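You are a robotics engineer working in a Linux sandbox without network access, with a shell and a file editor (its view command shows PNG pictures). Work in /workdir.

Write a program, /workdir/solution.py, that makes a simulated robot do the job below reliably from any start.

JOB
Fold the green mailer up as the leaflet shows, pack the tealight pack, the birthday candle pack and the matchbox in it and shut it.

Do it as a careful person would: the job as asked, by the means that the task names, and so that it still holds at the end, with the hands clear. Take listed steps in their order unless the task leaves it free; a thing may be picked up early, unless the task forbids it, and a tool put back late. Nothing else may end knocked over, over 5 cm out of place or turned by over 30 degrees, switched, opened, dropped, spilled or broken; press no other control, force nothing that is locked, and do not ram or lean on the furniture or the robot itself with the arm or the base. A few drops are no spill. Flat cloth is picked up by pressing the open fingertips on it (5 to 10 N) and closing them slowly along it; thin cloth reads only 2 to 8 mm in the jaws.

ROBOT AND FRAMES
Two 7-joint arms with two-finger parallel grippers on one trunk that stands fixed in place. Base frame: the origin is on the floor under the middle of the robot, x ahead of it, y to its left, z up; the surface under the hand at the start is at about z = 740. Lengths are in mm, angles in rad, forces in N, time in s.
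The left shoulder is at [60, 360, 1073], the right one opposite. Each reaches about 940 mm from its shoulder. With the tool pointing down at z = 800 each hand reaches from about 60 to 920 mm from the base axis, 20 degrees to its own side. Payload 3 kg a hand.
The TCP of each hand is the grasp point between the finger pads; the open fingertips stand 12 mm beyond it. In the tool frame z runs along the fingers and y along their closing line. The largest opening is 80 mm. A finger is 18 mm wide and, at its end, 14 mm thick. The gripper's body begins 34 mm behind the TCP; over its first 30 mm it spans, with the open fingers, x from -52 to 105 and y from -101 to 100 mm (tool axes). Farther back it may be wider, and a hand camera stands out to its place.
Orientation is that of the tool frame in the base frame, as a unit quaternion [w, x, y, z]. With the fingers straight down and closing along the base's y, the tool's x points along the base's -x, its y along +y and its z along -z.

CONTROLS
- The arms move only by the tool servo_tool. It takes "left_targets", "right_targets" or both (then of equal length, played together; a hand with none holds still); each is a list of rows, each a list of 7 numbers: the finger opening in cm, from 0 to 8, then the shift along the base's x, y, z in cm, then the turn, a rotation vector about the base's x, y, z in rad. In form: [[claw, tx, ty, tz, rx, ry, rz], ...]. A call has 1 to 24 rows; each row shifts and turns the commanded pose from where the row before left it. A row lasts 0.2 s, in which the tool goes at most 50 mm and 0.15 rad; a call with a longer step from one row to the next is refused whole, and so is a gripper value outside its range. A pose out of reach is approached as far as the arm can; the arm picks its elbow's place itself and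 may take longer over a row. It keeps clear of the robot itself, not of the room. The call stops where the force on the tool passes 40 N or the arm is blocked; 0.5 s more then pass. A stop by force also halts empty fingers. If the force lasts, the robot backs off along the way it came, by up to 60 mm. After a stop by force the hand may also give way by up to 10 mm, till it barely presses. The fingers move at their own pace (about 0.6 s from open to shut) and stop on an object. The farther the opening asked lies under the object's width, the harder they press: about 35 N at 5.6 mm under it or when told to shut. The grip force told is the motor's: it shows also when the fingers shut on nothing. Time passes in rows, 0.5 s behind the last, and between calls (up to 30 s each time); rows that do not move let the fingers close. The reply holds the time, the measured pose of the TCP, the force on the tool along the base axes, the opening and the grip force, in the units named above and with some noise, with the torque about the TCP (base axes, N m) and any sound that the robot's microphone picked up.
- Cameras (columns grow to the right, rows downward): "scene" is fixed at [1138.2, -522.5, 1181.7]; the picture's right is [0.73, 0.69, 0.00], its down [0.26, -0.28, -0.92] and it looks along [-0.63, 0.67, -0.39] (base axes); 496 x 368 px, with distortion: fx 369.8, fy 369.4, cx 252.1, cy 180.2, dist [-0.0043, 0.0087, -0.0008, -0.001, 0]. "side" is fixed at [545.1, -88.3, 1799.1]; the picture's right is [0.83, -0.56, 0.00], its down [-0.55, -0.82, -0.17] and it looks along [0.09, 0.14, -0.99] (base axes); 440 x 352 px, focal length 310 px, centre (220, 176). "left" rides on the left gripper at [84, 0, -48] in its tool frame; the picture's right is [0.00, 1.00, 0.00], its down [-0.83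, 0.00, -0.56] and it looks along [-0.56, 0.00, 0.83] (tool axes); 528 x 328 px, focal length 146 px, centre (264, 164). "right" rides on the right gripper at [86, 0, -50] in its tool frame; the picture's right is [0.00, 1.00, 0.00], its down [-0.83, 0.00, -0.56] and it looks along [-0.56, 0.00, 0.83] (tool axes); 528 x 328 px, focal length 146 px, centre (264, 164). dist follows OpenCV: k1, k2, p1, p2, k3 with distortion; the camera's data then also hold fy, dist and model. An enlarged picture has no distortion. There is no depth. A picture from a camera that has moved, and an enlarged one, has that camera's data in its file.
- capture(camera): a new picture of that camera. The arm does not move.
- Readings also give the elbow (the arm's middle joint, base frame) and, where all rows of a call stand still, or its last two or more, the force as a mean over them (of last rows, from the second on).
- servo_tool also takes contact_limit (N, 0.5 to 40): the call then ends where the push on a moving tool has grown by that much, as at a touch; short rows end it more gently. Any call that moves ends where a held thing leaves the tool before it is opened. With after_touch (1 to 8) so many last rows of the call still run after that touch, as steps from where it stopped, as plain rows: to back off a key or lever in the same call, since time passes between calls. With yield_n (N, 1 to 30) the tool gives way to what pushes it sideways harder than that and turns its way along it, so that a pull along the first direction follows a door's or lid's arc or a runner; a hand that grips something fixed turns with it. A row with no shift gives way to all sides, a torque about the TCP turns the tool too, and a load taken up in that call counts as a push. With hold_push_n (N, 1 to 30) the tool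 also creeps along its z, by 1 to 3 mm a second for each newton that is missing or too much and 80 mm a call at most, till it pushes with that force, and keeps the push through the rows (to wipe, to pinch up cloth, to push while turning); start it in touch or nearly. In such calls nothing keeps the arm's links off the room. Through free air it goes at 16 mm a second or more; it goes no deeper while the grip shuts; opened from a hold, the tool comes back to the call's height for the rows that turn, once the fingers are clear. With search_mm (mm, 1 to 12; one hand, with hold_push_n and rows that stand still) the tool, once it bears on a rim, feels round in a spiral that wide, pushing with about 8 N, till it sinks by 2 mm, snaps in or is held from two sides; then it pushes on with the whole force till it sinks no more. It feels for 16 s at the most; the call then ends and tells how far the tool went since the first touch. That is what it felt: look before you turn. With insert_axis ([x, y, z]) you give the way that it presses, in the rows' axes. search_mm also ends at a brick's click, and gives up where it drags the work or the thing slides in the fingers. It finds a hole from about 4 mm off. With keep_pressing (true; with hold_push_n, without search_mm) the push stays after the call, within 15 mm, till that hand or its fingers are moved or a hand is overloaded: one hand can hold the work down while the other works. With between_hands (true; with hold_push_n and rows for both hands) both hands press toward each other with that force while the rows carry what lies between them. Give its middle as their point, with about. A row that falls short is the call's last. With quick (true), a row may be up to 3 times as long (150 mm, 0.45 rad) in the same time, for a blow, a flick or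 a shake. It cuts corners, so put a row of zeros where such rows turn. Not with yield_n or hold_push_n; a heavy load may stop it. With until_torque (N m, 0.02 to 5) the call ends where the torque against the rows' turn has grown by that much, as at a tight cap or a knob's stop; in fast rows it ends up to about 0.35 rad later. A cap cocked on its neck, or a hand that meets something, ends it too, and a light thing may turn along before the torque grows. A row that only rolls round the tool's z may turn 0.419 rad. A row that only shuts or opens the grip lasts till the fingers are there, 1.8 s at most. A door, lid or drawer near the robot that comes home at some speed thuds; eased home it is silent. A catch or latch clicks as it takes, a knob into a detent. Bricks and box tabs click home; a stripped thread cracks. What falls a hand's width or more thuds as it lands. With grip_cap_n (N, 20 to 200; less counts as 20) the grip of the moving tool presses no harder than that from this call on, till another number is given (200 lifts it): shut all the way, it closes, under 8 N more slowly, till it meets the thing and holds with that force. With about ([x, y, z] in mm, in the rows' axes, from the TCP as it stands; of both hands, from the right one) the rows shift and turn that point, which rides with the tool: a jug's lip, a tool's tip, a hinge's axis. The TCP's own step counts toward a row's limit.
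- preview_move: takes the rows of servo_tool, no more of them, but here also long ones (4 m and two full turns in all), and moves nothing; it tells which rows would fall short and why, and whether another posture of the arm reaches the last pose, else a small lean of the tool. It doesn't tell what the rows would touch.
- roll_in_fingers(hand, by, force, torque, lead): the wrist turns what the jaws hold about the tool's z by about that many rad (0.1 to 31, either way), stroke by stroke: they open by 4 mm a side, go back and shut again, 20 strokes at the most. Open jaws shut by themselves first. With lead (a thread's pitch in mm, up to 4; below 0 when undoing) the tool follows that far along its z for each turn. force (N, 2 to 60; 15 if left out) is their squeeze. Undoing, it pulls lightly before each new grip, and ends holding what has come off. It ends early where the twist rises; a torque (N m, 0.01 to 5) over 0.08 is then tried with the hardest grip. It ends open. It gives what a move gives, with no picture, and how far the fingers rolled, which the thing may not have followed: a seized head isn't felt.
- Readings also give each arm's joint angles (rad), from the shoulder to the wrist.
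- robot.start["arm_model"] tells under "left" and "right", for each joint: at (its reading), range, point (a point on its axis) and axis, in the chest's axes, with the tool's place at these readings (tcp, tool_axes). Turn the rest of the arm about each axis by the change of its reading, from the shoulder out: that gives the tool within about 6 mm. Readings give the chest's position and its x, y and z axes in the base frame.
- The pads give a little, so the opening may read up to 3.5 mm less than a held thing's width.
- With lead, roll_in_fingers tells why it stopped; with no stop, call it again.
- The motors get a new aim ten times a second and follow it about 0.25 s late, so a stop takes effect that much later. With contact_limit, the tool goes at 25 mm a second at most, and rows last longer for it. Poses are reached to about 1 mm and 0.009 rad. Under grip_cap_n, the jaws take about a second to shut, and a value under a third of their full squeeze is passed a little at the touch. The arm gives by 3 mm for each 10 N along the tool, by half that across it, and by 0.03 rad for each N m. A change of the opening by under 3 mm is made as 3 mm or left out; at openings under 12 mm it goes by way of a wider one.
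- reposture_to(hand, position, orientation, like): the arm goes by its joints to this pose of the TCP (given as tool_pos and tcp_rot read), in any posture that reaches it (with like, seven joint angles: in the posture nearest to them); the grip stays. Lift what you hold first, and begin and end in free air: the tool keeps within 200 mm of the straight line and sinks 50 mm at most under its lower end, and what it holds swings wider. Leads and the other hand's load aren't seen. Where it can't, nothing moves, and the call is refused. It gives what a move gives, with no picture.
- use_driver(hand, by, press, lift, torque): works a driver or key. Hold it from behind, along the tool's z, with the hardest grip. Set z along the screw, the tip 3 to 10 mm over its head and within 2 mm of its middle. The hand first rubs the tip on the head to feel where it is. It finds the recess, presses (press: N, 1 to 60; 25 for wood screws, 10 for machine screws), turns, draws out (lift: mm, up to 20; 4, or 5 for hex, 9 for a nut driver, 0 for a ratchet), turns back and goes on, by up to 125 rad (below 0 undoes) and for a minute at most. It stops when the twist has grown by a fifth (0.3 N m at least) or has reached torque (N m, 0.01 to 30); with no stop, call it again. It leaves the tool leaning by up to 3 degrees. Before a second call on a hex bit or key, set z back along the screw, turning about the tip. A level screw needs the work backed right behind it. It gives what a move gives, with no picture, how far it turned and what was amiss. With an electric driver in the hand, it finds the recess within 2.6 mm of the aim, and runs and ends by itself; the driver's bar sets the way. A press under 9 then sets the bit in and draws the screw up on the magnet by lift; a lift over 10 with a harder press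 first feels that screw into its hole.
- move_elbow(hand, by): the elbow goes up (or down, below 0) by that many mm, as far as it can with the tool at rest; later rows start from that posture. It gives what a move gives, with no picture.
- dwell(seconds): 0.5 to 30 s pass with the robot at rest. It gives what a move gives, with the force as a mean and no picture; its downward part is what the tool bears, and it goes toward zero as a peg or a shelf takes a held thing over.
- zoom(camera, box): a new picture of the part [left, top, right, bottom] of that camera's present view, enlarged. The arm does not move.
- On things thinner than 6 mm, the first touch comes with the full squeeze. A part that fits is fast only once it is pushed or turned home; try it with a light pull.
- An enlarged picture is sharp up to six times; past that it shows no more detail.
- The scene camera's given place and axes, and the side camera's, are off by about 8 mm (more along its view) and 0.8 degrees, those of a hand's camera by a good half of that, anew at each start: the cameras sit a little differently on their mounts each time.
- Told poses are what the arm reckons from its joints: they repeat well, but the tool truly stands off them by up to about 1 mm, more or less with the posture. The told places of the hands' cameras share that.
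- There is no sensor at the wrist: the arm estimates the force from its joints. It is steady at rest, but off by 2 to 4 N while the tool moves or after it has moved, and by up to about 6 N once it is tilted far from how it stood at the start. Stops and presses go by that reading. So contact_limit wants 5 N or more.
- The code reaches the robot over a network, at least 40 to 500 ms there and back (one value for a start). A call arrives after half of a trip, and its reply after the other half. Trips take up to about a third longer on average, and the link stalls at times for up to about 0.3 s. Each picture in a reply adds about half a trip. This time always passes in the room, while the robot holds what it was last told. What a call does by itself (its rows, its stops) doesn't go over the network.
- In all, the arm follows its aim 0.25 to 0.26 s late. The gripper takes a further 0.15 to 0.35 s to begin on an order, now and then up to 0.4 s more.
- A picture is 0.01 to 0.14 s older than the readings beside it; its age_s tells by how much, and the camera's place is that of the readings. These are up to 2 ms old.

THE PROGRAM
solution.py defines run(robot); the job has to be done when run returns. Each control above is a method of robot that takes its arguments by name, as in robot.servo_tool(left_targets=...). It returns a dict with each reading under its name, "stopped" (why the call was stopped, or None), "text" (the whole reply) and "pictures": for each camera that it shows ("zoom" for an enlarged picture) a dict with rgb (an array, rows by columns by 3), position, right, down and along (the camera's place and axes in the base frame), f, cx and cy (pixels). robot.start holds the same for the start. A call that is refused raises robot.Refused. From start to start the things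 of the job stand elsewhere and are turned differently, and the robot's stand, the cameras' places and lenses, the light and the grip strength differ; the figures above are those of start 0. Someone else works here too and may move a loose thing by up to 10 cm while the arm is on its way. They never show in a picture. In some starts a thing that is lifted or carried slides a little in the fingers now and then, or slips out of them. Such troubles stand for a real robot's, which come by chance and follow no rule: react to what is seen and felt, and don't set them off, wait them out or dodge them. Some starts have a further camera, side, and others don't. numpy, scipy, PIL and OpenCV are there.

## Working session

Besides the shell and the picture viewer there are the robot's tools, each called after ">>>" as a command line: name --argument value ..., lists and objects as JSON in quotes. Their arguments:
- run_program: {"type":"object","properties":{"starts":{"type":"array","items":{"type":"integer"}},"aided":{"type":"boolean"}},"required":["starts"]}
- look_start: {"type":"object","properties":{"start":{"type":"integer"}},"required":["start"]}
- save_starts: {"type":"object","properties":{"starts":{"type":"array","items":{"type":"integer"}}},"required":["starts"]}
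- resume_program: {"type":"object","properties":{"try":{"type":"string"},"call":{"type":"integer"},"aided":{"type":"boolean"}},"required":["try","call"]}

Start 0 reads:
time_s: 0.0
left_tool_pos: [534.8, 260.6, 1025.7]
left_tcp_rot: [0.0, 0.0, 1.0, 0.0]
left_ft_force: [0.0, 0.0, 0.0]
left_torque: [0.0, 0.0, 0.0]
left_width: 80.0
left_finger_force: 0.0
left_joint angles: [0.113, -0.133, 0.093, 2.346, 0.016, 0.927, 0.195]
left_elbow: [99.0, 347.8, 1397.1]
right_tool_pos: [542.7, -123.9, 1073.9]
right_tcp_rot: [0.0, 0.0, 1.0, 0.001]
right_ft_force: [0.0, 0.0, 0.0]
right_torque: [0.0, 0.0, 0.0]
right_width: 80.0
right_finger_force: 0.0
right_joint angles: [0.358, -0.033, 0.096, 2.1, 0.005, 1.072, 0.452]
right_elbow: [125.2, -326.8, 1391.0]
chest position: [-0.1, 0.1, 1073.0]
chest axes: [[1.0, 0.0, 0.0], [0.0, 1.0, 0.0], [0.0, 0.0, 1.0]]
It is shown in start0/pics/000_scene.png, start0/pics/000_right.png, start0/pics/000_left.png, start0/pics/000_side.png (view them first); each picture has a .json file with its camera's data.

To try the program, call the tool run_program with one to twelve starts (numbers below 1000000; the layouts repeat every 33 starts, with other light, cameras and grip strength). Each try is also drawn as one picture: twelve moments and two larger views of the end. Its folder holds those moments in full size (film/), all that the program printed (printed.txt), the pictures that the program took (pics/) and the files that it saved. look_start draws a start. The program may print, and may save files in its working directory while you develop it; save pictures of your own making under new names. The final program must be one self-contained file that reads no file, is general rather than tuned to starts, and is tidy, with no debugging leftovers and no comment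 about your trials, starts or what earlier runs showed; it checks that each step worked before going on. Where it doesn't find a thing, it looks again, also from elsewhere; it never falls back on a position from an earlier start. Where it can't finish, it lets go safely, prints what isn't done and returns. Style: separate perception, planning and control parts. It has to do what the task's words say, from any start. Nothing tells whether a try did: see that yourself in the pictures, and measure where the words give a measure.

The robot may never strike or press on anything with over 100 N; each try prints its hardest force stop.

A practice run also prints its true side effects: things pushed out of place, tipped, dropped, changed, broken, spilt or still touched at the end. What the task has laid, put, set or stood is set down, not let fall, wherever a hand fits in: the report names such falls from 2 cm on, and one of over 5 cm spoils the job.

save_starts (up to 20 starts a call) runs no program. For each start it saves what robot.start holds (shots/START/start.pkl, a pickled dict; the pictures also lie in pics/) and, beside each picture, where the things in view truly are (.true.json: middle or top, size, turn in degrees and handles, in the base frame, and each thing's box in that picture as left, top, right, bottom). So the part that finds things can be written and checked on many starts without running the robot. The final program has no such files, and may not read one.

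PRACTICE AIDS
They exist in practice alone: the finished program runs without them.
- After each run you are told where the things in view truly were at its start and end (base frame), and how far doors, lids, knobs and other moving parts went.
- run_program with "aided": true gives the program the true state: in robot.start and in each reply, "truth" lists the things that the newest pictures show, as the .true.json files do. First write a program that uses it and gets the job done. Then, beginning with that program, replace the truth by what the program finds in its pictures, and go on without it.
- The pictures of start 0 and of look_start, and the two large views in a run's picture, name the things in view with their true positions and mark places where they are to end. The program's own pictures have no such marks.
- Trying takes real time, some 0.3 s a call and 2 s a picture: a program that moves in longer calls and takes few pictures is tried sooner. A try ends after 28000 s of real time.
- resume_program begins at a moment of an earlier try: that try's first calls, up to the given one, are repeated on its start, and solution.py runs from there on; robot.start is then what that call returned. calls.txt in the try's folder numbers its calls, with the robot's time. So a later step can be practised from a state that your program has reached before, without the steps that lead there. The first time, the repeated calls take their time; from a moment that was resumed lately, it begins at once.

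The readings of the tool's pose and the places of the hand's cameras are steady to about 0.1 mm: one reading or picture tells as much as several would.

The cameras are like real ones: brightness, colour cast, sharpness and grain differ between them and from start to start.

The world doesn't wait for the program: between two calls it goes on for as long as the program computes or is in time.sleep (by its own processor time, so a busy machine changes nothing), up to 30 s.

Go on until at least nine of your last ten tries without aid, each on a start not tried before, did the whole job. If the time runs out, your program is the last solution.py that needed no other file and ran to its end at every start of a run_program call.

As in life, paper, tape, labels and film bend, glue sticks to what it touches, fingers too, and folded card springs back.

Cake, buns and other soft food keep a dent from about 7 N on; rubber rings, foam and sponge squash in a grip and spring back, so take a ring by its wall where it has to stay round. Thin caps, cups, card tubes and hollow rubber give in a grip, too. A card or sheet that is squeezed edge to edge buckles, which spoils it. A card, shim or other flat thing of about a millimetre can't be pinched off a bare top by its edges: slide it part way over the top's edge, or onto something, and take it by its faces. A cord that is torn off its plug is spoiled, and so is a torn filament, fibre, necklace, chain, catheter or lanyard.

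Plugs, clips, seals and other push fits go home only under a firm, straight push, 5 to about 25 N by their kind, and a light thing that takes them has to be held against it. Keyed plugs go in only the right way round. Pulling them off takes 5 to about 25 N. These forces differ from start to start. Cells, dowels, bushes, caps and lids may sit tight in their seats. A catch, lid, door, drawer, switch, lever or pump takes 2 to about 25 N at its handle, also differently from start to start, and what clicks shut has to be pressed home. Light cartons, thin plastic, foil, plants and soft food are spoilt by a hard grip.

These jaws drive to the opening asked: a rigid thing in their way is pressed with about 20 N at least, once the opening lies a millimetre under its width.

```bash
cd /workdir; ls -laR . | head -50; cat start0/pics/*.json; nproc; free -g; python3 -c "import cv2,scipy,numpy,sys;print(cv2.__version__,scipy.__version__,numpy.__version__,sys.version)"
```

```text
.:
total 16
drwxr-xr-x  4 agent agent 4096 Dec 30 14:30 .
drwxr-xr-x 22 root  root  4096 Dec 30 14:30 ..
drwxr-xr-x  2 agent agent 4096 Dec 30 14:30 pics
drwxr-xr-x  3 agent agent 4096 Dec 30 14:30 start0

./pics:
total 8
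drwxr-xr-x 2 agent agent 4096 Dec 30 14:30 .
drwxr-xr-x 4 agent agent 4096 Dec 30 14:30 ..

./start0:
total 12
drwxr-xr-x 3 agent agent 4096 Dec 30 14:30 .
drwxr-xr-x 4 agent agent 4096 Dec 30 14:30 ..
drwxr-xr-x 2 agent agent 4096 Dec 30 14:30 pics

./start0/pics:
total 1120
drwxr-xr-x 2 agent agent   4096 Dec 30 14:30 .
drwxr-xr-x 3 agent agent   4096 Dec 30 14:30 ..
-rw-r--r-- 1 agent agent    190 Jan  1  1970 000_left.json
-rw-r--r-- 1 agent agent 274640 Jan  1  1970 000_left.png
-rw-r--r-- 1 agent agent    194 Jan  1  1970 000_right.json
-rw-r--r-- 1 agent agent 264616 Jan  1  1970 000_right.png
-rw-r--r-- 1 agent agent    274 Jan  1  1970 000_scene.json
-rw-r--r-- 1 agent agent 320968 Jan  1  1970 000_scene.png
-rw-r--r-- 1 agent agent    195 Jan  1  1970 000_side.json
-rw-r--r-- 1 agent agent 252218 Jan  1  1970 000_side.png
{"position": [450.3, 260.5, 1073.4], "right": [0.0015, 1.0, 0.001], "down": [0.8274, -0.0017, 0.5616], "along": [0.5616, -0.0, -0.8274], "f": 145.6, "cx": 264.0, "cy": 164.0, "age_s": 0.042}{"position": [456.8, -124.4, 1124.6], "right": [0.0022, 1.0, 0.0024], "down": [0.8268, -0.0031, 0.5625], "along": [0.5625, 0.0008, -0.8269], "f": 145.6, "cx": 264.0, "cy": 164.0, "age_s": 0.036}{"position": [1138.2, -522.5, 1181.7], "right": [0.7267, 0.6869, 0.0], "down": [0.2645, -0.2798, -0.9229], "along": [-0.634, 0.6707, -0.385], "f": 369.8, "cx": 252.1, "cy": 180.2, "fy": 369.4, "dist": [-0.0043, 0.0087, -0.0008, -0.001, 0], "model": "radial", "age_s": 0.024}{"position": [545.1, -88.3, 1799.1], "right": [0.8279, -0.5609, 0.0], "down": [-0.553, -0.8163, -0.1671], "along": [0.0937, 0.1383, -0.9859], "f": 310.1, "cx": 220.0, "cy": 176.0, "age_s": 0.022}2
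               total        used        free      shared  buff/cache   available
Mem:               3           0           3           0           0           3
Swap:              0           0           0
4.12.0 1.16.1 2.3.5 3.13.15 (main, Aug  5 2026, 12:25:43) [GCC 15.3.0]
```

View /workdir/start0/pics/000_scene.png

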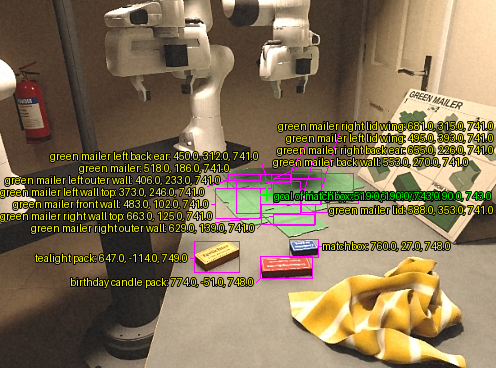

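View /workdir/start0/pics/000_right.png

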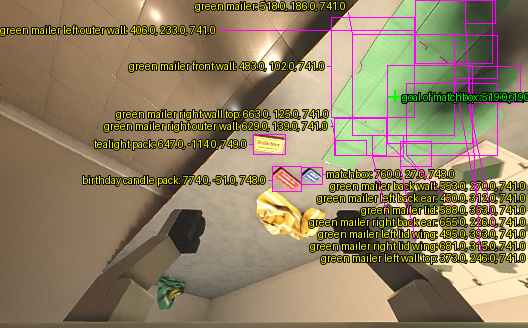

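View /workdir/start0/pics/000_left.png

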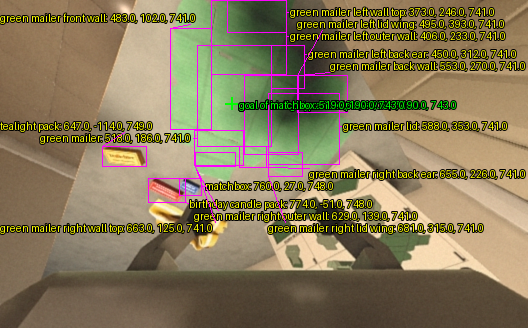

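View /workdir/start0/pics/000_side.png

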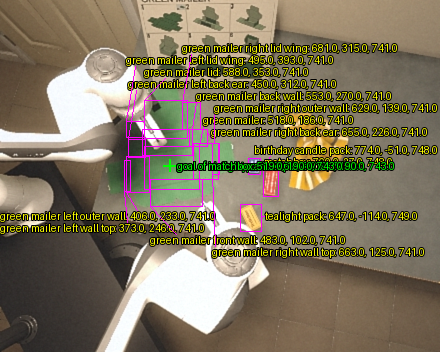

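>>> save_starts --starts '[0,1,2,3,4,5,6,7,8,9,10,11,12,13,14,15,16,17,18,19]'

```text
shots/0: start.pkl, pics/000_scene.true.json, pics/000_right.true.json, pics/000_left.true.json, pics/000_side.true.json
shots/1: start.pkl, pics/000_scene.true.json, pics/000_right.true.json, pics/000_left.true.json, pics/000_side.true.json
shots/2: start.pkl, pics/000_scene.true.json, pics/000_right.true.json, pics/000_left.true.json, pics/000_side.true.json
shots/3: start.pkl, pics/000_scene.true.json, pics/000_right.true.json, pics/000_left.true.json, pics/000_side.true.json
shots/4: start.pkl, pics/000_scene.true.json, pics/000_right.true.json, pics/000_left.true.json, pics/000_side.true.json
shots/5: start.pkl, pics/000_scene.true.json, pics/000_right.true.json, pics/000_left.true.json, pics/000_side.true.json
shots/6: start.pkl, pics/000_scene.true.json, pics/000_right.true.json, pics/000_left.true.json, pics/000_side.true.json
shots/7: start.pkl, pics/000_scene.true.json, pics/000_right.true.json, pics/000_left.true.json, pics/000_side.true.json
shots/8: start.pkl, pics/000_scene.true.json, pics/000_right.true.json, pics/000_left.true.json, pics/000_side.true.json
shots/9: start.pkl, pics/000_scene.true.json, pics/000_right.true.json, pics/000_left.true.json, pics/000_side.true.json
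shots/10: start.pkl, pics/000_scene.true.json, pics/000_right.true.json, pics/000_left.true.json, pics/000_side.true.json
shots/11: start.pkl, pics/000_scene.true.json, pics/000_right.true.json, pics/000_left.true.json, pics/000_side.true.json
shots/12: start.pkl, pics/000_scene.true.json, pics/000_right.true.json, pics/000_left.true.json, pics/000_side.true.json
shots/13: start.pkl, pics/000_scene.true.json, pics/000_right.true.json, pics/000_left.true.json, pics/000_side.true.json
shots/14: start.pkl, pics/000_scene.true.json, pics/000_right.true.json, pics/000_left.true.json, pics/000_side.true.json
shots/15: start.pkl, pics/000_scene.true.json, pics/000_right.true.json, pics/000_left.true.json, pics/000_side.true.json
shots/16: start.pkl, pics/000_scene.true.json, pics/000_right.true.json, pics/000_left.true.json, pics/000_side.true.json
shots/17: start.pkl, pics/000_scene.true.json, pics/000_right.true.json, pics/000_left.true.json, pics/000_side.true.json
shots/18: start.pkl, pics/000_scene.true.json, pics/000_right.true.json, pics/000_left.true.json, pics/000_side.true.json
shots/19: start.pkl, pics/000_scene.true.json, pics/000_right.true.json, pics/000_left.true.json, pics/000_side.true.json
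```

```bash
cd /workdir; cat > solution.py <<'E'
from PIL import Image
import pickle
def run(robot):
    print(robot.start.keys())
    print(robot.start.get('text'))
    print(robot.start.get('truth'))
    print(robot.start.get('arm_model'))
    r=robot.zoom(camera='scene',box=[365,80,496,250])
    print(r['text'])
    r=robot.zoom(camera='scene',box=[380,85,496,170])
    r=robot.zoom(camera='scene',box=[370,140,496,235])
    r=robot.zoom(camera='side',box=[130,0,260,100])
    r=robot.zoom(camera='scene',box=[200,150,370,290])
E
```

```text
(no output)
```

>>> run_program --starts '[0]' --aided true

```text
start 0: the program ran to its end; ended at 1 s after 5 calls; force stops 0; side effects: none; picture: runs/002_start0/film.png
truly, at the start (base frame, mm): green mailer middle [518.0, 186.0, 741.0], turned -23.0 degrees; tealight pack middle [647.0, -114.0, 749.0], turned 82.0 degrees; green mailer inside top [519.0, 190.0, 743.0], turned -23.0 degrees; birthday candle pack middle [774.0, -51.0, 748.0], turned -132.0 degrees; matchbox middle [760.0, 27.0, 748.0], turned -127.0 degrees; green mailer back wall middle [553.0, 270.0, 741.0], turned to -0.0 degrees (shut 90.0, open 0.0); green mailer left back ear middle [450.0, 312.0, 741.0], turned to 0.0 degrees (shut 90.0, open 0.0); green mailer lid middle [588.0, 353.0, 741.0], turned to -0.0 degrees (shut 90.0, open 0.0); green mailer right back ear middle [655.0, 226.0, 741.0], turned to 0.0 degrees (shut 90.0, open 0.0); green mailer left outer wall middle [406.0, 233.0, 741.0], turned to -0.0 degrees (shut 90.0, open 0.0); green mailer left lid wing middle [495.0, 393.0, 741.0], turned to 0.0 degrees (shut 90.0, open 0.0); green mailer right outer wall middle [629.0, 139.0, 741.0], turned to -0.0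 degrees (shut 90.0, open 0.0); green mailer right lid wing middle [681.0, 315.0, 741.0], turned to 0.0 degrees (shut 90.0, open 0.0); green mailer left wall top middle [373.0, 246.0, 741.0], turned to 0.0 degrees (shut 90.0, open 0.0); green mailer front wall middle [483.0, 102.0, 741.0], turned to 0.0 degrees (shut 90.0, open 0.0); green mailer right wall top middle [663.0, 125.0, 741.0], turned to 0.0 degrees (shut 90.0, open 0.0)
truly, at the end (base frame, mm): green mailer middle [518.0, 186.0, 741.0], turned -23.0 degrees; tealight pack middle [647.0, -114.0, 749.0], turned 82.0 degrees; green mailer inside top [519.0, 190.0, 743.0], turned -23.0 degrees; birthday candle pack middle [774.0, -51.0, 748.0], turned -132.0 degrees; matchbox middle [760.0, 27.0, 748.0], turned -127.0 degrees; green mailer back wall middle [553.0, 270.0, 741.0], turned to -0.0 degrees (shut 90.0, open 0.0); green mailer left back ear middle [450.0, 312.0, 741.0], turned to 0.0 degrees (shut 90.0, open 0.0); green mailer lid middle [588.0, 353.0, 741.0], turned to -0.0 degrees (shut 90.0, open 0.0); green mailer right back ear middle [655.0, 226.0, 741.0], turned to 0.0 degrees (shut 90.0, open 0.0); green mailer left outer wall middle [406.0, 233.0, 741.0], turned to -0.0 degrees (shut 90.0, open 0.0); green mailer left lid wing middle [495.0, 393.0, 741.0], turned to 0.0 degrees (shut 90.0, open 0.0); green mailer right outer wall middle [629.0, 139.0, 741.0], turned to -0.0 degrees (shut 90.0, open 0.0); green mailer right lid wing middle [681.0, 315.0, 741.0], turned to 0.0 degrees (shut 90.0, open 0.0); green mailer left wall top middle [373.0, 246.0, 741.0], turned to 0.0 degrees (shut 90.0, open 0.0); green mailer front wall middle [483.0, 102.0, 741.0], turned to 0.0 degrees (shut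 90.0, open 0.0); green mailer right wall top middle [663.0, 125.0, 741.0], turned to 0.0 degrees (shut 90.0, open 0.0)
truly, parts that move: green mailer back wall turns from 90 (shut) to 0 (open) degrees: -0 at the start, -0 to -0 on the way, -0 at the end; green mailer left back ear turns from 90 (shut) to 0 (open) degrees: 0 at the start, 0 to 0 on the way, 0 at the end; green mailer lid turns from 90 (shut) to 0 (open) degrees: -0 at the start, -0 to -0 on the way, -0 at the end; green mailer right back ear turns from 90 (shut) to 0 (open) degrees: 0 at the start, 0 to 0 on the way, 0 at the end; green mailer left outer wall turns from 90 (shut) to 0 (open) degrees: -0 at the start, -0 to -0 on the way, -0 at the end; green mailer left lid wing turns from 90 (shut) to 0 (open) degrees: 0 at the start, 0 to 0 on the way, 0 at the end; green mailer right outer wall turns from 90 (shut) to 0 (open) degrees: -0 at the start, -0 to -0 on the way, -0 at the end; green mailer right lid wing turns from 90 (shut) to 0 (open) degrees: 0 at the start, 0 to 0 on the way, 0 at the end
, 741.0], 'moves': 'turns', 'axis': [-0.39, -0.92, 0.0], 'pivot': [599.0, 152.0, 741.0], 'now': -0.0, 'shut_open': [90.0, 0.0]}, {'name': 'green mailer right lid wing', 'centre': [681.0, 315.0, 741.0], 'handles': [[708.0, 317.0, 741.0]], 'moves': 'turns', 'axis': [-0.39, -0.92, 0.0], 'pivot': [658.0, 322.0, 741.0], 'now': 0.0, 'shut_open': [90.0, 0.0]}, {'name': 'green mailer left wall top', 'centre': [373.0, 246.0, 741.0], 'moves': 'turns', 'axis': [0.39, 0.92, 0.0], 'pivot': [376.0, 245.0, 741.0], 'now': 0.0, 'shut_open': [90.0, 0.0]}, {'name': 'green mailer front wall', 'centre': [483.0, 102.0, 741.0], 'moves': 'turns', 'axis': [-0.92, 0.39, 0.0], 'pivot': [495.0, 131.0, 741.0], 'now': 0.0, 'shut_open':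 [90.0, 0.0]}, {'name': 'green mailer right wall top', 'centre': [663.0, 125.0, 741.0], 'moves': 'turns', 'axis': [-0.39, -0.92, 0.0], 'pivot': [659.0, 127.0, 741.0], 'now': 0.0, 'shut_open': [90.0, 0.0]}]
{'left': {'at': [0.1131, -0.13212, 0.09163, 2.34555, 0.01501, 0.92747, 0.19495], 'range': [[-2.86234, 2.86234], [-1.72788, 1.72788], [-2.86234, 2.86234], [0.10472, 3.03687], [-2.86234, 2.86234], [-0.57596, 3.12414], [-3.64774, 2.07694]], 'point': [[60.0, 360.0, 0.0], [60.0, 360.0, 0.0], [18.7, 364.7, 313.2], [98.7, 348.0, 324.1], [448.5, 277.7, 159.8], [448.5, 277.7, 159.8], [534.8, 260.6, 52.8]], 'axis': [[0.0, 0.0, -1.0], [0.1129, 0.9936, 0.0], [0.1308, -0.0149, -0.9913], [0.2026, 0.9792, 0.0121], [-0.785, 0.155, 0.5997], [0.1938, 0.981, 0.0001], [-0.0001, -0.0001, 1.0]], 'slides': [False, False, False, False, False, False, False], 'tcp': [534.8, 260.6, -47.2], 'tool_axes': [[-1.0, 0.0001, -0.0001], [0.0001, 1.0, 0.0001], [0.0001, 0.0001, -1.0]]}, 'right': {'at': [0.35709, -0.03246, 0.09652, 2.1005, 0.00489, 1.07198, 0.45187], 'range': [[-2.86234, 2.86234], [-1.72788, 1.72788], [-2.86234, 2.86234], [0.10472, 3.03687], [-2.86234, 2.86234], [-0.57596, 3.12414], [-3.64774, 2.07694]], 'point': [[60.0, -360.0, 0.0], [60.0, -360.0, 0.0], [50.4, -363.6, 315.8], [124.5, -327.4, 318.5], [463.4, -162.6, 207.8], [463.4, -162.6, 207.8], [542.7, -124.1, 100.9]], 'axis': [[0.0, 0.0, 1.0], [-0.3495, 0.9369, 0.0], [-0.0304, -0.0113, 0.9995], [-0.4382, 0.8989, -0.0031], [0.7906, 0.3837, -0.4771], [-0.4361, 0.8999, 0.0012], [0.0008, 0.0017, -1.0]], 'slides': [False, False, False, False, False, False, False], 'tcp': [542.8, -123.9, 0.9], 'tool_axes': [[-1.0, 0.0006, -0.0008], [0.0006, 1.0, 0.0017], [0.0008, 0.0017, -1.0]]}}
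2.16 times; it has an f, cx and cy of its own
```

```bash
cd /workdir; ls -R runs/002_start0; cat runs/002_start0/printed.txt | head -c 9000; cat runs/002_start0/calls.txt; cat shots/0/pics/000_left.true.json
```

```text
runs/002_start0:
calls.txt
film
film.png
pics
printed.txt
solution.py

runs/002_start0/film:
00_0s.png
01_0s.png
02_0s.png
03_0s.png
04_0s.png
05_0s.png
06_1s.png
07_1s.png
08_1s.png
09_1s.png
10_1s.png
11_1s.png

runs/002_start0/pics:
000_left.json
000_left.png
000_right.json
000_right.png
000_scene.json
000_scene.png
000_side.json
000_side.png
001_zoom.json
001_zoom.png
002_zoom.json
002_zoom.png
003_zoom.json
003_zoom.png
004_zoom.json
004_zoom.png
005_zoom.json
005_zoom.png
dict_keys(['stopped', 'text', 'time_s', 'left_tool_pos', 'left_tcp_rot', 'left_ft_force', 'left_torque', 'left_width', 'left_finger_force', 'left_joint angles', 'left_elbow', 'right_tool_pos', 'right_tcp_rot', 'right_ft_force', 'right_torque', 'right_width', 'right_finger_force', 'right_joint angles', 'right_elbow', 'chest position', 'chest axes', 'truth', 'pictures', 'arm_model'])
time_s: 0.0
left_tool_pos: [534.8, 260.6, 1025.7]
left_tcp_rot: [0.0, 0.0, 1.0, 0.0]
left_ft_force: [0.0, 0.0, 0.0]
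left_torque: [0.0, 0.0, 0.0]
left_width: 80.0
left_finger_force: 0.0
left_joint angles: [0.113, -0.133, 0.093, 2.346, 0.016, 0.927, 0.195]
left_elbow: [99.0, 347.8, 1397.1]
right_tool_pos: [542.7, -123.9, 1073.9]
right_tcp_rot: [0.0, 0.0, 1.0, 0.001]
right_ft_force: [0.0, 0.0, 0.0]
right_torque: [0.0, 0.0, 0.0]
right_width: 80.0
right_finger_force: 0.0
right_joint angles: [0.358, -0.033, 0.096, 2.1, 0.005, 1.072, 0.452]
right_elbow: [125.2, -326.8, 1391.0]
chest position: [-0.1, 0.1, 1073.0]
chest axes: [[1.0, 0.0, 0.0], [0.0, 1.0, 0.0], [0.0, 0.0, 1.0]]
[{'name': 'green mailer', 'centre': [518.0, 186.0, 741.0], 'size': [176.0, 118.0, 3.0], 'yaw': -23.0, 'tilt': 0, 'foot_top_z': [740.0, 743.0]}, {'name': 'tealight pack', 'centre': [647.0, -114.0, 749.0], 'size': [82.0, 42.0, 19.0], 'yaw': 82.0, 'tilt': 0, 'foot_top_z': [740.0, 759.0]}, {'name': 'green mailer inside', 'top': [519.0, 190.0, 743.0], 'size': [132.0, 91.0], 'yaw': -23.0}, {'name': 'birthday candle pack', 'centre': [774.0, -51.0, 748.0], 'size': [95.0, 40.0, 17.0], 'yaw': -132.0, 'tilt': 0, 'foot_top_z': [740.0, 757.0]}, {'name': 'matchbox', 'centre': [760.0, 27.0, 748.0], 'size': [53.0, 36.0, 16.0], 'yaw': -127.0, 'tilt': 0, 'foot_top_z': [740.0, 756.0]}, {'name': 'green mailer back wall', 'centre': [553.0, 270.0, 741.0], 'moves': 'turns', 'axis': [0.92, -0.39, 0.0], 'pivot': [541.0, 240.0, 741.0], 'now': -0.0, 'shut_open': [90.0, 0.0]}, {'name': 'green mailer left back ear', 'centre': [450.0, 312.0, 741.0], 'handles': [[429.0, 316.0, 741.0]], 'moves': 'turns', 'axis': [0.39, 0.92, 0.0], 'pivot': [475.0, 304.0, 741.0], 'now': 0.0, 'shut_open': [90.0, 0.0]}, {'name': 'green mailer lid', 'centre': [588.0, 353.0, 741.0], 'moves': 'turns', 'axis': [0.92, -0.39, 0.0], 'pivot': [566.0, 300.0, 741.0], 'now': -0.0, 'shut_open':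 [90.0, 0.0]}, {'name': 'green mailer right back ear', 'centre': [655.0, 226.0, 741.0], 'handles': [[673.0, 215.0, 741.0]], 'moves': 'turns', 'axis': [-0.39, -0.92, 0.0], 'pivot': [632.0, 238.0, 741.0], 'now': 0.0, 'shut_open': [90.0, 0.0]}, {'name': 'green mailer left outer wall', 'centre': [406.0, 233.0, 741.0], 'moves': 'turns', 'axis': [0.39, 0.92, 0.0], 'pivot': [436.0, 220.0, 741.0], 'now': -0.0, 'shut_open': [90.0, 0.0]}, {'name': 'green mailer left lid wing', 'centre': [495.0, 393.0, 741.0], 'handles': [[477.0, 413.0, 741.0]], 'moves': 'turns', 'axis': [0.39, 0.92, 0.0], 'pivot': [516.0, 381.0, 741.0], 'now': 0.0, 'shut_open': [90.0, 0.0]}, {'name': 'green mailer right outer wall', 'centre': [629.0, 139.0, 741.0], 'moves': 'turns', 'axis': [-0.39, -0.92, 0.0], 'pivot': [599.0, 152.0, 741.0], 'now': -0.0, 'shut_open': [90.0, 0.0]}, {'name': 'green mailer right lid wing', 'centre': [681.0, 315.0, 741.0], 'handles': [[708.0, 317.0, 741.0]], 'moves': 'turns', 'axis': [-0.39, -0.92, 0.0], 'pivot': [658.0, 322.0, 741.0], 'now': 0.0, 'shut_open': [90.0, 0.0]}, {'name': 'green mailer left wall top', 'centre': [373.0, 246.0, 741.0], 'moves': 'turns', 'axis': [0.39, 0.92, 0.0], 'pivot': [376.0, 245.0, 741.0], 'now': 0.0, 'shut_open': [90.0, 0.0]}, {'name': 'green mailer front wall', 'centre': [483.0, 102.0, 741.0], 'moves': 'turns', 'axis': [-0.92, 0.39, 0.0], 'pivot': [495.0, 131.0, 741.0], 'now': 0.0, 'shut_open': [90.0, 0.0]}, {'name': 'green mailer right wall top', 'centre': [663.0, 125.0, 741.0], 'moves': 'turns', 'axis': [-0.39, -0.92, 0.0], 'pivot': [659.0, 127.0, 741.0], 'now': 0.0, 'shut_open': [90.0, 0.0]}]
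{'left': {'at': [0.1131, -0.13212, 0.09163, 2.34555, 0.01501, 0.92747, 0.19495], 'range': [[-2.86234, 2.86234], [-1.72788, 1.72788], [-2.86234, 2.86234], [0.10472, 3.03687], [-2.86234, 2.86234], [-0.57596, 3.12414], [-3.64774, 2.07694]], 'point': [[60.0, 360.0, 0.0], [60.0, 360.0, 0.0], [18.7, 364.7, 313.2], [98.7, 348.0, 324.1], [448.5, 277.7, 159.8], [448.5, 277.7, 159.8], [534.8, 260.6, 52.8]], 'axis': [[0.0, 0.0, -1.0], [0.1129, 0.9936, 0.0], [0.1308, -0.0149, -0.9913], [0.2026, 0.9792, 0.0121], [-0.785, 0.155, 0.5997], [0.1938, 0.981, 0.0001], [-0.0001, -0.0001, 1.0]], 'slides': [False, False, False, False, False, False, False], 'tcp': [534.8, 260.6, -47.2], 'tool_axes': [[-1.0, 0.0001, -0.0001], [0.0001, 1.0, 0.0001], [0.0001, 0.0001, -1.0]]}, 'right': {'at': [0.35709, -0.03246, 0.09652, 2.1005, 0.00489, 1.07198, 0.45187], 'range': [[-2.86234, 2.86234], [-1.72788, 1.72788], [-2.86234, 2.86234], [0.10472, 3.03687], [-2.86234, 2.86234], [-0.57596, 3.12414], [-3.64774, 2.07694]], 'point': [[60.0, -360.0, 0.0], [60.0, -360.0, 0.0], [50.4, -363.6, 315.8], [124.5, -327.4, 318.5], [463.4, -162.6, 207.8], [463.4, -162.6, 207.8], [542.7, -124.1, 100.9]], 'axis': [[0.0, 0.0, 1.0], [-0.3495, 0.9369, 0.0], [-0.0304, -0.0113, 0.9995], [-0.4382, 0.8989, -0.0031], [0.7906, 0.3837, -0.4771], [-0.4361, 0.8999, 0.0012], [0.0008, 0.0017, -1.0]], 'slides': [False, False, False, False, False, False, False], 'tcp': [542.8, -123.9, 0.9], 'tool_axes': [[-1.0, 0.0006, -0.0008], [0.0006, 1.0, 0.0017], [0.0008, 0.0017, -1.0]]}}
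2.16 times; it has an f, cx and cy of its own
1 0.1 s zoom
2 0.2 s zoom
3 0.4 s zoom
4 0.6 s zoom
5 0.7 s zoom
{"time_s": 0.0, "things": [{"name": "green mailer", "centre": [518.0, 186.0, 741.0], "size": [176.0, 118.0, 3.0], "yaw": -23.0, "tilt": 0, "foot_top_z": [740.0, 743.0], "box": [197, 45, 271, 146]}, {"name": "tealight pack", "centre": [647.0, -114.0, 749.0], "size": [82.0, 42.0, 19.0], "yaw": 82.0, "tilt": 0, "foot_top_z": [740.0, 759.0], "box": [102, 146, 146, 166]}, {"name": "green mailer inside", "top": [519.0, 190.0, 743.0], "size": [132.0, 91.0], "yaw": -23.0}, {"name": "birthday candle pack", "centre": [774.0, -51.0, 748.0], "size": [95.0, 40.0, 17.0], "yaw": -132.0, "tilt": 0, "foot_top_z": [740.0, 757.0], "box": [148, 178, 185, 202]}, {"name": "matchbox", "centre": [760.0, 27.0, 748.0], "size": [53.0, 36.0, 16.0], "yaw": -127.0, "tilt": 0, "foot_top_z": [740.0, 756.0], "box": [179, 178, 201, 195]}, {"name": "green mailer back wall", "centre": [553.0, 270.0, 741.0], "moves": "turns", "axis": [0.92, -0.39, 0.0], "pivot": [541.0, 240.0, 741.0], "now": -0.0, "shut_open": [90.0, 0.0], "box": [244, 75, 298, 154]}, {"name": "green mailer left back ear", "centre": [450.0, 312.0, 741.0], "handles": [[429.0, 316.0, 741.0]], "moves": "turns", "axis": [0.39, 0.92, 0.0], "pivot": [475.0, 304.0, 741.0], "now": 0.0, "shut_open": [90.0, 0.0], "box": [271, 45, 304, 88]}, {"name": "green mailer lid", "centre": [588.0, 353.0, 741.0], "moves": "turns", "axis": [0.92, -0.39, 0.0], "pivot": [566.0, 300.0, 741.0], "now": -0.0, "shut_open": [90.0, 0.0], "box": [268, 93, 339, 164]}, {"name": "green mailer right back ear", "centre": [655.0, 226.0, 741.0], "handles": [[673.0, 215.0, 741.0]], "moves": "turns", "axis": [-0.39, -0.92, 0.0], "pivot": [632.0, 238.0, 741.0], "now": 0.0,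 "shut_open": [90.0, 0.0], "box": [239, 146, 266, 167]}, {"name": "green mailer left outer wall", "centre": [406.0, 233.0, 741.0], "moves": "turns", "axis": [0.39, 0.92, 0.0], "pivot": [436.0, 220.0, 741.0], "now": -0.0, "shut_open": [90.0, 0.0], "box": [211, 0, 286, 74]}, {"name": "green mailer left lid wing", "centre": [495.0, 393.0, 741.0], "handles": [[477.0, 413.0, 741.0]], "moves": "turns", "axis": [0.39, 0.92, 0.0], "pivot": [516.0, 381.0, 741.0], "now": 0.0, "shut_open": [90.0, 0.0], "box": [297, 75, 347, 112]}, {"name": "green mailer right outer wall", "centre": [629.0, 139.0, 741.0], "moves": "turns", "axis": [-0.39, -0.92, 0.0], "pivot": [599.0, 152.0, 741.0], "now": -0.0, "shut_open": [90.0, 0.0], "box": [194, 130, 243, 165]}, {"name": "green mailer right lid wing", "centre": [681.0, 315.0, 741.0], "handles": [[708.0, 317.0, 741.0]], "moves": "turns", "axis": [-0.39, -0.92, 0.0], "pivot": [658.0, 322.0, 741.0], "now": 0.0, "shut_open": [90.0, 0.0], "box": [268, 152, 302, 176]}, {"name": "green mailer left wall top", "centre": [373.0, 246.0, 741.0], "moves": "turns", "axis": [0.39, 0.92, 0.0], "pivot": [376.0, 245.0, 741.0], "now": 0.0, "shut_open": [90.0, 0.0], "box": [227, 0, 286, 32]}, {"name": "green mailer front wall", "centre": [483.0, 102.0, 741.0], "moves": "turns", "axis": [-0.92, 0.39, 0.0], "pivot": [495.0, 131.0, 741.0], "now": 0.0, "shut_open": [90.0, 0.0], "box": [170, 28, 211, 129]}, {"name": "green mailer right wall top", "centre": [663.0, 125.0, 741.0], "moves": "turns", "axis": [-0.39, -0.92, 0.0], "pivot": [659.0, 127.0, 741.0], "now": 0.0, "shut_open": [90.0, 0.0], "box": [195, 152, 235, 166]}]}
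```

View /workdir/runs/002_start0/film.png

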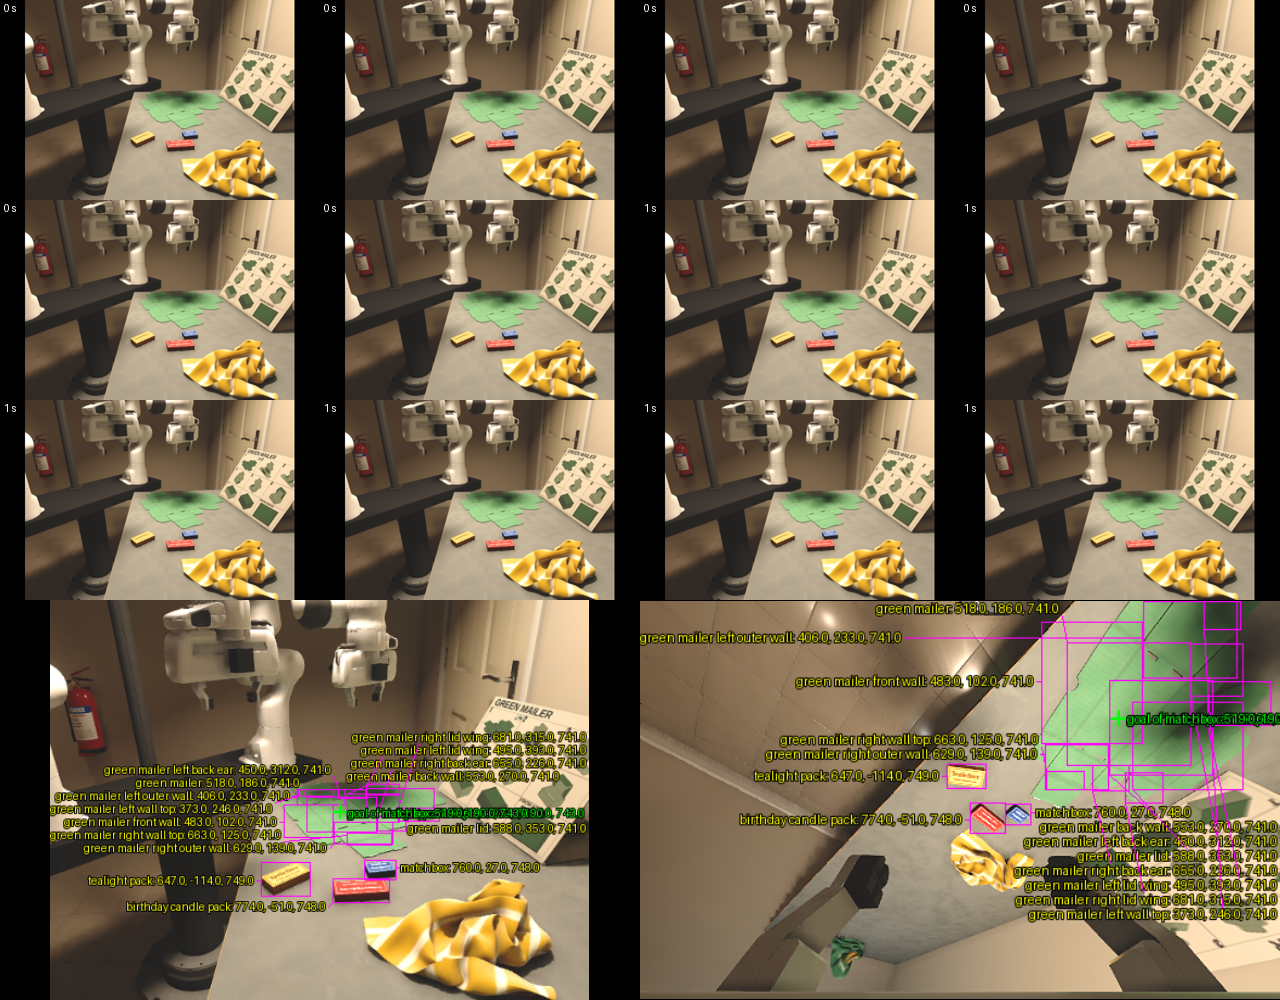

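View /workdir/runs/002_start0/pics/001_zoom.png

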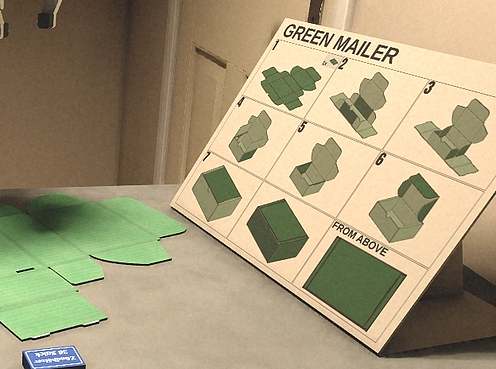

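View /workdir/runs/002_start0/pics/004_zoom.png

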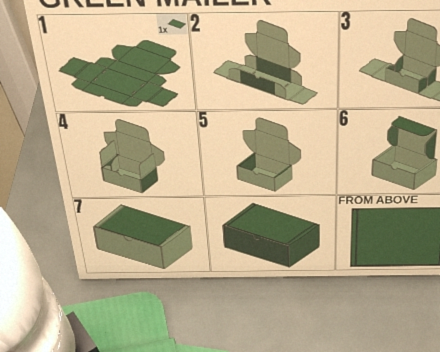

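View /workdir/runs/002_start0/pics/005_zoom.png

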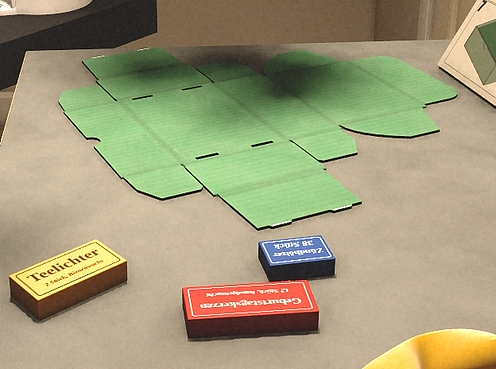

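```bash
cd /workdir; cat > mont.py <<'E'
import sys,cv2,numpy as np
def mont(files,out,cols=4,w=400,labels=None):
    ims=[]
    for i,f in enumerate(files):
        im=cv2.imread(f) if isinstance(f,str) else f
        if im is None: im=np.zeros((300,400,3),np.uint8)
        h=int(im.shape[0]*w/im.shape[1]); im=cv2.resize(im,(w,h),interpolation=cv2.INTER_AREA if w<im.shape[1] else cv2.INTER_CUBIC)
        lab=labels[i] if labels else ('/'.join(f.split('/')[-3:]) if isinstance(f,str) else str(i))
        cv2.putText(im,lab,(3,12),cv2.FONT_HERSHEY_SIMPLEX,0.4,(0,255,255),1)
        ims.append(im)
    H=max(i.shape[0] for i in ims)
    ims=[np.vstack([i,np.zeros((H-i.shape[0],w,3),np.uint8)]) for i in ims]
    while len(ims)%cols: ims.append(np.zeros((H,w,3),np.uint8))
    cv2.imwrite(out,np.vstack([np.hstack(ims[i:i+cols]) for i in range(0,len(ims),cols)]))
if __name__=='__main__':
    mont(sys.argv[4:],sys.argv[1],int(sys.argv[2]),int(sys.argv[3]))
E
python3 - <<'E'
import pickle,json,glob,cv2
from mont import mont
ims=[];labs=[]
for s in range(20):
    d=pickle.load(open(f'shots/{s}/start.pkl','rb'))
    ims.append(d['pictures']['scene']['rgb'][:,:,::-1].copy());labs.append(str(s))
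    T={}
    for f in glob.glob(f'shots/{s}/pics/*.true.json'):
        for t in json.load(open(f))['things']: T[t['name']]=t
    print(s,list(d['pictures']),d['left_tool_pos'],d['right_tool_pos'],d['chest position'],d['pictures']['scene']['position'])
    for n,t in T.items():
        if 'size' in t: print('    ',n,t.get('centre',t.get('top')),t['size'],t['yaw'])
mont(ims,'/tmp/m.png',4,400,labs)
E
```

```text
0 ['scene', 'right', 'left', 'side'] [534.8, 260.6, 1025.7] [542.7, -123.9, 1073.9] [-0.1, 0.1, 1073.0] [1138.2 -522.5 1181.7]
     green mailer [518.0, 186.0, 741.0] [176.0, 118.0, 3.0] -23.0
     tealight pack [647.0, -114.0, 749.0] [82.0, 42.0, 19.0] 82.0
     green mailer inside [519.0, 190.0, 743.0] [132.0, 91.0] -23.0
     birthday candle pack [774.0, -51.0, 748.0] [95.0, 40.0, 17.0] -132.0
     matchbox [760.0, 27.0, 748.0] [53.0, 36.0, 16.0] -127.0
1 ['scene', 'right', 'left', 'side'] [533.9, 294.3, 1001.6] [573.0, -223.2, 1006.1] [-0.1, -0.1, 1073.1] [ 714.1 -766.1 1187.5]
     green mailer [487.0, 160.0, 741.0] [176.0, 118.0, 3.0] -45.0
     tealight pack [768.0, -180.0, 749.0] [82.0, 42.0, 19.0] 103.0
     green mailer inside [490.0, 163.0, 743.0] [132.0, 91.0] -45.0
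     birthday candle pack [710.0, -76.0, 748.0] [95.0, 40.0, 17.0] -157.0
     matchbox [873.0, -143.0, 748.0] [53.0, 36.0, 16.0] 173.0
2 ['scene', 'right', 'left', 'side'] [588.0, 260.6, 1074.6] [575.4, -146.8, 1059.6] [0.1, 0.0, 1072.8] [ 780.3 -753.8 1245.3]
     green mailer [551.0, 177.0, 741.0] [176.0, 118.0, 3.0] 125.0
     tealight pack [676.0, -90.0, 749.0] [82.0, 42.0, 19.0] 76.0
     green mailer inside [548.0, 175.0, 743.0] [132.0, 91.0] 125.0
     birthday candle pack [767.0, -154.0, 748.0] [95.0, 40.0, 17.0] -30.0
     matchbox [852.0, 100.0, 748.0] [53.0, 36.0, 16.0] 120.0
3 ['scene', 'right', 'left', 'side'] [579.3, 231.0, 1035.7] [552.7, -261.2, 1041.3] [0.0, 0.0, 1073.0] [1178.6 -934.1 1248.8]
     green mailer [536.0, 137.0, 741.0] [176.0, 118.0, 3.0] -42.0
     tealight pack [819.0, 45.0, 749.0] [82.0, 42.0, 19.0] -17.0
     green mailer inside [539.0, 140.0, 743.0] [132.0, 91.0] -42.0
     birthday candle pack [788.0, -153.0, 748.0] [95.0, 40.0, 17.0] -92.0
     matchbox [642.0, -120.0, 748.0] [53.0, 36.0, 16.0] 81.0
4 ['scene', 'right', 'left', 'side'] [493.1, 205.9, 988.4] [615.1, -196.8, 1063.1] [-0.0, 0.0, 1072.9] [ 966.3 -701.  1067. ]
     green mailer [524.0, 130.0, 741.0] [176.0, 118.0, 3.0] -62.0
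     tealight pack [771.0, -16.0, 749.0] [82.0, 42.0, 19.0] 12.0
     green mailer inside [527.0, 132.0, 743.0] [132.0, 91.0] -62.0
     birthday candle pack [809.0, -125.0, 748.0] [95.0, 40.0, 17.0] -90.0
     matchbox [682.0, -143.0, 748.0] [53.0, 36.0, 16.0] -123.0
5 ['scene', 'right', 'left', 'side'] [484.5, -24.8, 1058.8] [347.5, -388.5, 1036.0] [0.1, -0.0, 1073.1] [ 451.5  501.7 1131. ]
     green mailer [492.0, -276.0, 741.0] [176.0, 118.0, 3.0] -43.0
     tealight pack [375.0, -638.0, 749.0] [82.0, 42.0, 19.0] -75.0
     green mailer inside [495.0, -273.0, 743.0] [132.0, 91.0] -43.0
     birthday candle pack [414.0, -515.0, 748.0] [95.0, 40.0, 17.0] 151.0
     matchbox [376.0, -435.0, 748.0] [53.0, 36.0, 16.0] -15.0
6 ['scene', 'right', 'left', 'side'] [482.9, -48.5, 1044.0] [374.1, -558.0, 1028.2] [0.1, -0.2, 1073.0] [ 191.2  448.9 1146.1]
     green mailer [420.0, -220.0, 741.0] [176.0, 118.0, 3.0] -75.0
     tealight pack [364.0, -437.0, 749.0] [82.0, 42.0, 19.0] -87.0
     green mailer inside [424.0, -219.0, 743.0] [132.0, 91.0] -75.0
     birthday candle pack [401.0, -577.0, 748.0] [95.0, 40.0, 17.0] -57.0
     matchbox [500.0, -509.0, 748.0] [53.0, 36.0, 16.0] -112.0
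7 ['scene', 'right', 'left', 'side'] [543.1, 190.1, 994.3] [584.9, -234.4, 1003.8] [-0.0, 0.0, 1072.9] [ 823.9 -739.2 1223. ]
     green mailer [618.0, 115.0, 741.0] [176.0, 118.0, 3.0] -6.0
     tealight pack [586.0, -100.0, 749.0] [82.0, 42.0, 19.0] -86.0
     green mailer inside [618.0, 119.0, 743.0] [132.0, 91.0] -6.0
     birthday candle pack [727.0, -175.0, 748.0] [95.0, 40.0, 17.0] 139.0
     matchbox [750.0, -105.0, 748.0] [53.0, 36.0, 16.0] -24.0
8 ['scene', 'right', 'left', 'side'] [553.8, 308.3, 997.8] [584.0, -177.9, 1013.9] [0.1, 0.1, 1073.0] [  50.   732.3 1106.3]
     green mailer [536.0, 137.0, 741.0] [176.0, 118.0, 3.0] -71.0
     tealight pack [744.0, -168.0, 749.0] [82.0, 42.0, 19.0] 167.0
     green mailer inside [540.0, 139.0, 743.0] [132.0, 91.0] -71.0
     birthday candle pack [743.0, -15.0, 748.0] [95.0, 40.0, 17.0] 124.0
     matchbox [812.0, 34.0, 748.0] [53.0, 36.0, 16.0] 137.0
9 ['scene', 'right', 'left', 'side'] [483.5, 338.9, 1061.6] [527.8, -85.2, 1002.6] [-0.1, -0.1, 1073.0] [ 887. -979. 1280.]
     green mailer [520.0, 238.0, 741.0] [176.0, 118.0, 3.0] -32.0
     tealight pack [802.0, 17.0, 749.0] [82.0, 42.0, 19.0] 26.0
     green mailer inside [522.0, 242.0, 743.0] [132.0, 91.0] -32.0
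     birthday candle pack [851.0, -93.0, 748.0] [95.0, 40.0, 17.0] -78.0
     matchbox [765.0, 203.0, 748.0] [53.0, 36.0, 16.0] 138.0
10 ['scene', 'right', 'left', 'side'] [557.5, 204.6, 1070.4] [588.4, -169.0, 1017.2] [0.1, -0.1, 1073.1] [  76.3  823.  1209.8]
     green mailer [497.0, 140.0, 741.0] [176.0, 118.0, 3.0] 32.0
     tealight pack [656.0, -65.0, 749.0] [82.0, 42.0, 19.0] -103.0
     green mailer inside [495.0, 143.0, 743.0] [132.0, 91.0] 32.0
     birthday candle pack [558.0, -93.0, 748.0] [95.0, 40.0, 17.0] 57.0
     matchbox [414.0, -149.0, 748.0] [53.0, 36.0, 16.0] 63.0
11 ['scene', 'right', 'left', 'side'] [535.7, 301.7, 1036.6] [651.3, -176.6, 1005.3] [-0.1, 0.1, 1073.1] [  901.8 -1012.8  1237. ]
     green mailer [517.0, 126.0, 741.0] [176.0, 118.0, 3.0] -1.0
     tealight pack [832.0, 47.0, 749.0] [82.0, 42.0, 19.0] 50.0
     green mailer inside [517.0, 130.0, 743.0] [132.0, 91.0] -1.0
     birthday candle pack [744.0, -199.0, 748.0] [95.0, 40.0, 17.0] 46.0
     matchbox [703.0, -82.0, 748.0] [53.0, 36.0, 16.0] 142.0
12 ['scene', 'right', 'left', 'side'] [610.4, 191.6, 979.8] [628.3, -281.1, 1040.2] [0.0, 0.1, 1072.8] [ 879.3 -751.8 1068.2]
     green mailer [474.0, 53.0, 741.0] [176.0, 118.0, 3.0] -48.0
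     tealight pack [685.0, -155.0, 749.0] [82.0, 42.0, 19.0] -35.0
     green mailer inside [477.0, 56.0, 743.0] [132.0, 91.0] -48.0
     birthday candle pack [821.0, -38.0, 748.0] [95.0, 40.0, 17.0] -87.0
     matchbox [796.0, -203.0, 748.0] [53.0, 36.0, 16.0] 54.0
     mailer leaflet [859.0, 304.0, 873.0] [420.0, 193.0, 265.0] -47.0
13 ['scene', 'right', 'left', 'side'] [453.6, 362.2, 1075.6] [621.2, -196.6, 1017.4] [-0.1, 0.0, 1073.0] [1186.3 -871.  1179.4]
     green mailer [520.0, 237.0, 741.0] [176.0, 118.0, 3.0] -45.0
     tealight pack [569.0, -61.0, 749.0] [82.0, 42.0, 19.0] 89.0
     green mailer inside [523.0, 240.0, 743.0] [132.0, 91.0] -45.0
     birthday candle pack [702.0, -87.0, 748.0] [95.0, 40.0, 17.0] -65.0
     matchbox [794.0, 93.0, 748.0] [53.0, 36.0, 16.0] 19.0
14 ['scene', 'right', 'left', 'side'] [533.6, 139.7, 1080.1] [508.7, -291.3, 1027.5] [-0.0, 0.1, 1073.0] [ 588.2 -872.6 1158. ]
     green mailer [517.0, 133.0, 741.0] [176.0, 118.0, 3.0] -59.0
     tealight pack [667.0, -271.0, 749.0] [82.0, 42.0, 19.0] 155.0
     green mailer inside [520.0, 135.0, 743.0] [132.0, 91.0] -59.0
     birthday candle pack [759.0, -216.0, 748.0] [95.0, 40.0, 17.0] 138.0
     matchbox [674.0, -145.0, 748.0] [53.0, 36.0, 16.0] 115.0
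15 ['scene', 'right', 'left', 'side'] [618.0, 225.5, 1054.4] [492.6, -240.3, 1056.6] [-0.1, 0.1, 1072.9] [ 952.6 -718.3 1252.6]
     green mailer [565.0, 136.0, 741.0] [176.0, 118.0, 3.0] -64.0
     tealight pack [611.0, -189.0, 749.0] [82.0, 42.0, 19.0] 135.0
     green mailer inside [569.0, 138.0, 743.0] [132.0, 91.0] -64.0
     birthday candle pack [760.0, -289.0, 748.0] [95.0, 40.0, 17.0] -6.0
     matchbox [745.0, -158.0, 748.0] [53.0, 36.0, 16.0] -122.0
16 ['scene', 'right', 'left', 'side'] [477.1, 212.1, 995.9] [506.4, -170.2, 973.4] [-0.0, -0.1, 1072.9] [ 698.6 -806.1 1104.4]
     green mailer [477.0, 100.0, 741.0] [176.0, 118.0, 3.0] -78.0
     tealight pack [806.0, -239.0, 749.0] [82.0, 42.0, 19.0] -45.0
     green mailer inside [481.0, 101.0, 743.0] [132.0, 91.0] -78.0
     birthday candle pack [629.0, -65.0, 748.0] [95.0, 40.0, 17.0] 3.0
     matchbox [747.0, -78.0, 748.0] [53.0, 36.0, 16.0] 22.0
17 ['scene', 'right', 'left', 'side'] [438.8, 311.0, 1070.5] [594.9, -127.1, 1053.5] [0.0, 0.0, 1073.1] [ 613.6 -568.8 1215. ]
     green mailer [580.0, 237.0, 741.0] [176.0, 118.0, 3.0] -46.0
     tealight pack [824.0, 77.0, 749.0] [82.0, 42.0, 19.0] -21.0
     green mailer inside [583.0, 240.0, 743.0] [132.0, 91.0] -46.0
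     birthday candle pack [703.0, -79.0, 748.0] [95.0, 40.0, 17.0] -32.0
     matchbox [754.0, -9.0, 748.0] [53.0, 36.0, 16.0] -126.0
18 ['scene', 'right', 'left', 'side'] [483.0, 371.4, 1067.0] [540.5, -140.4, 1002.5] [0.1, 0.0, 1072.9] [ 736.3 -655.2 1068.6]
     green mailer [499.0, 202.0, 741.0] [176.0, 118.0, 3.0] -39.0
     tealight pack [554.0, -24.0, 749.0] [82.0, 42.0, 19.0] -74.0
     green mailer inside [501.0, 205.0, 743.0] [132.0, 91.0] -39.0
     birthday candle pack [787.0, 79.0, 748.0] [95.0, 40.0, 17.0] 155.0
     matchbox [714.0, -40.0, 748.0] [53.0, 36.0, 16.0] 54.0
19 ['scene', 'right', 'left', 'side'] [545.5, 265.0, 1069.9] [535.1, -175.1, 1070.5] [0.1, 0.1, 1073.0] [ 345.1  940.  1096. ]
     green mailer [502.0, 218.0, 741.0] [176.0, 118.0, 3.0] -76.0
     tealight pack [539.0, -213.0, 749.0] [82.0, 42.0, 19.0] -58.0
     green mailer inside [506.0, 219.0, 743.0] [132.0, 91.0] -76.0
     birthday candle pack [566.0, -83.0, 748.0] [95.0, 40.0, 17.0] -119.0
     matchbox [680.0, -2.0, 748.0] [53.0, 36.0, 16.0] 144.0
```

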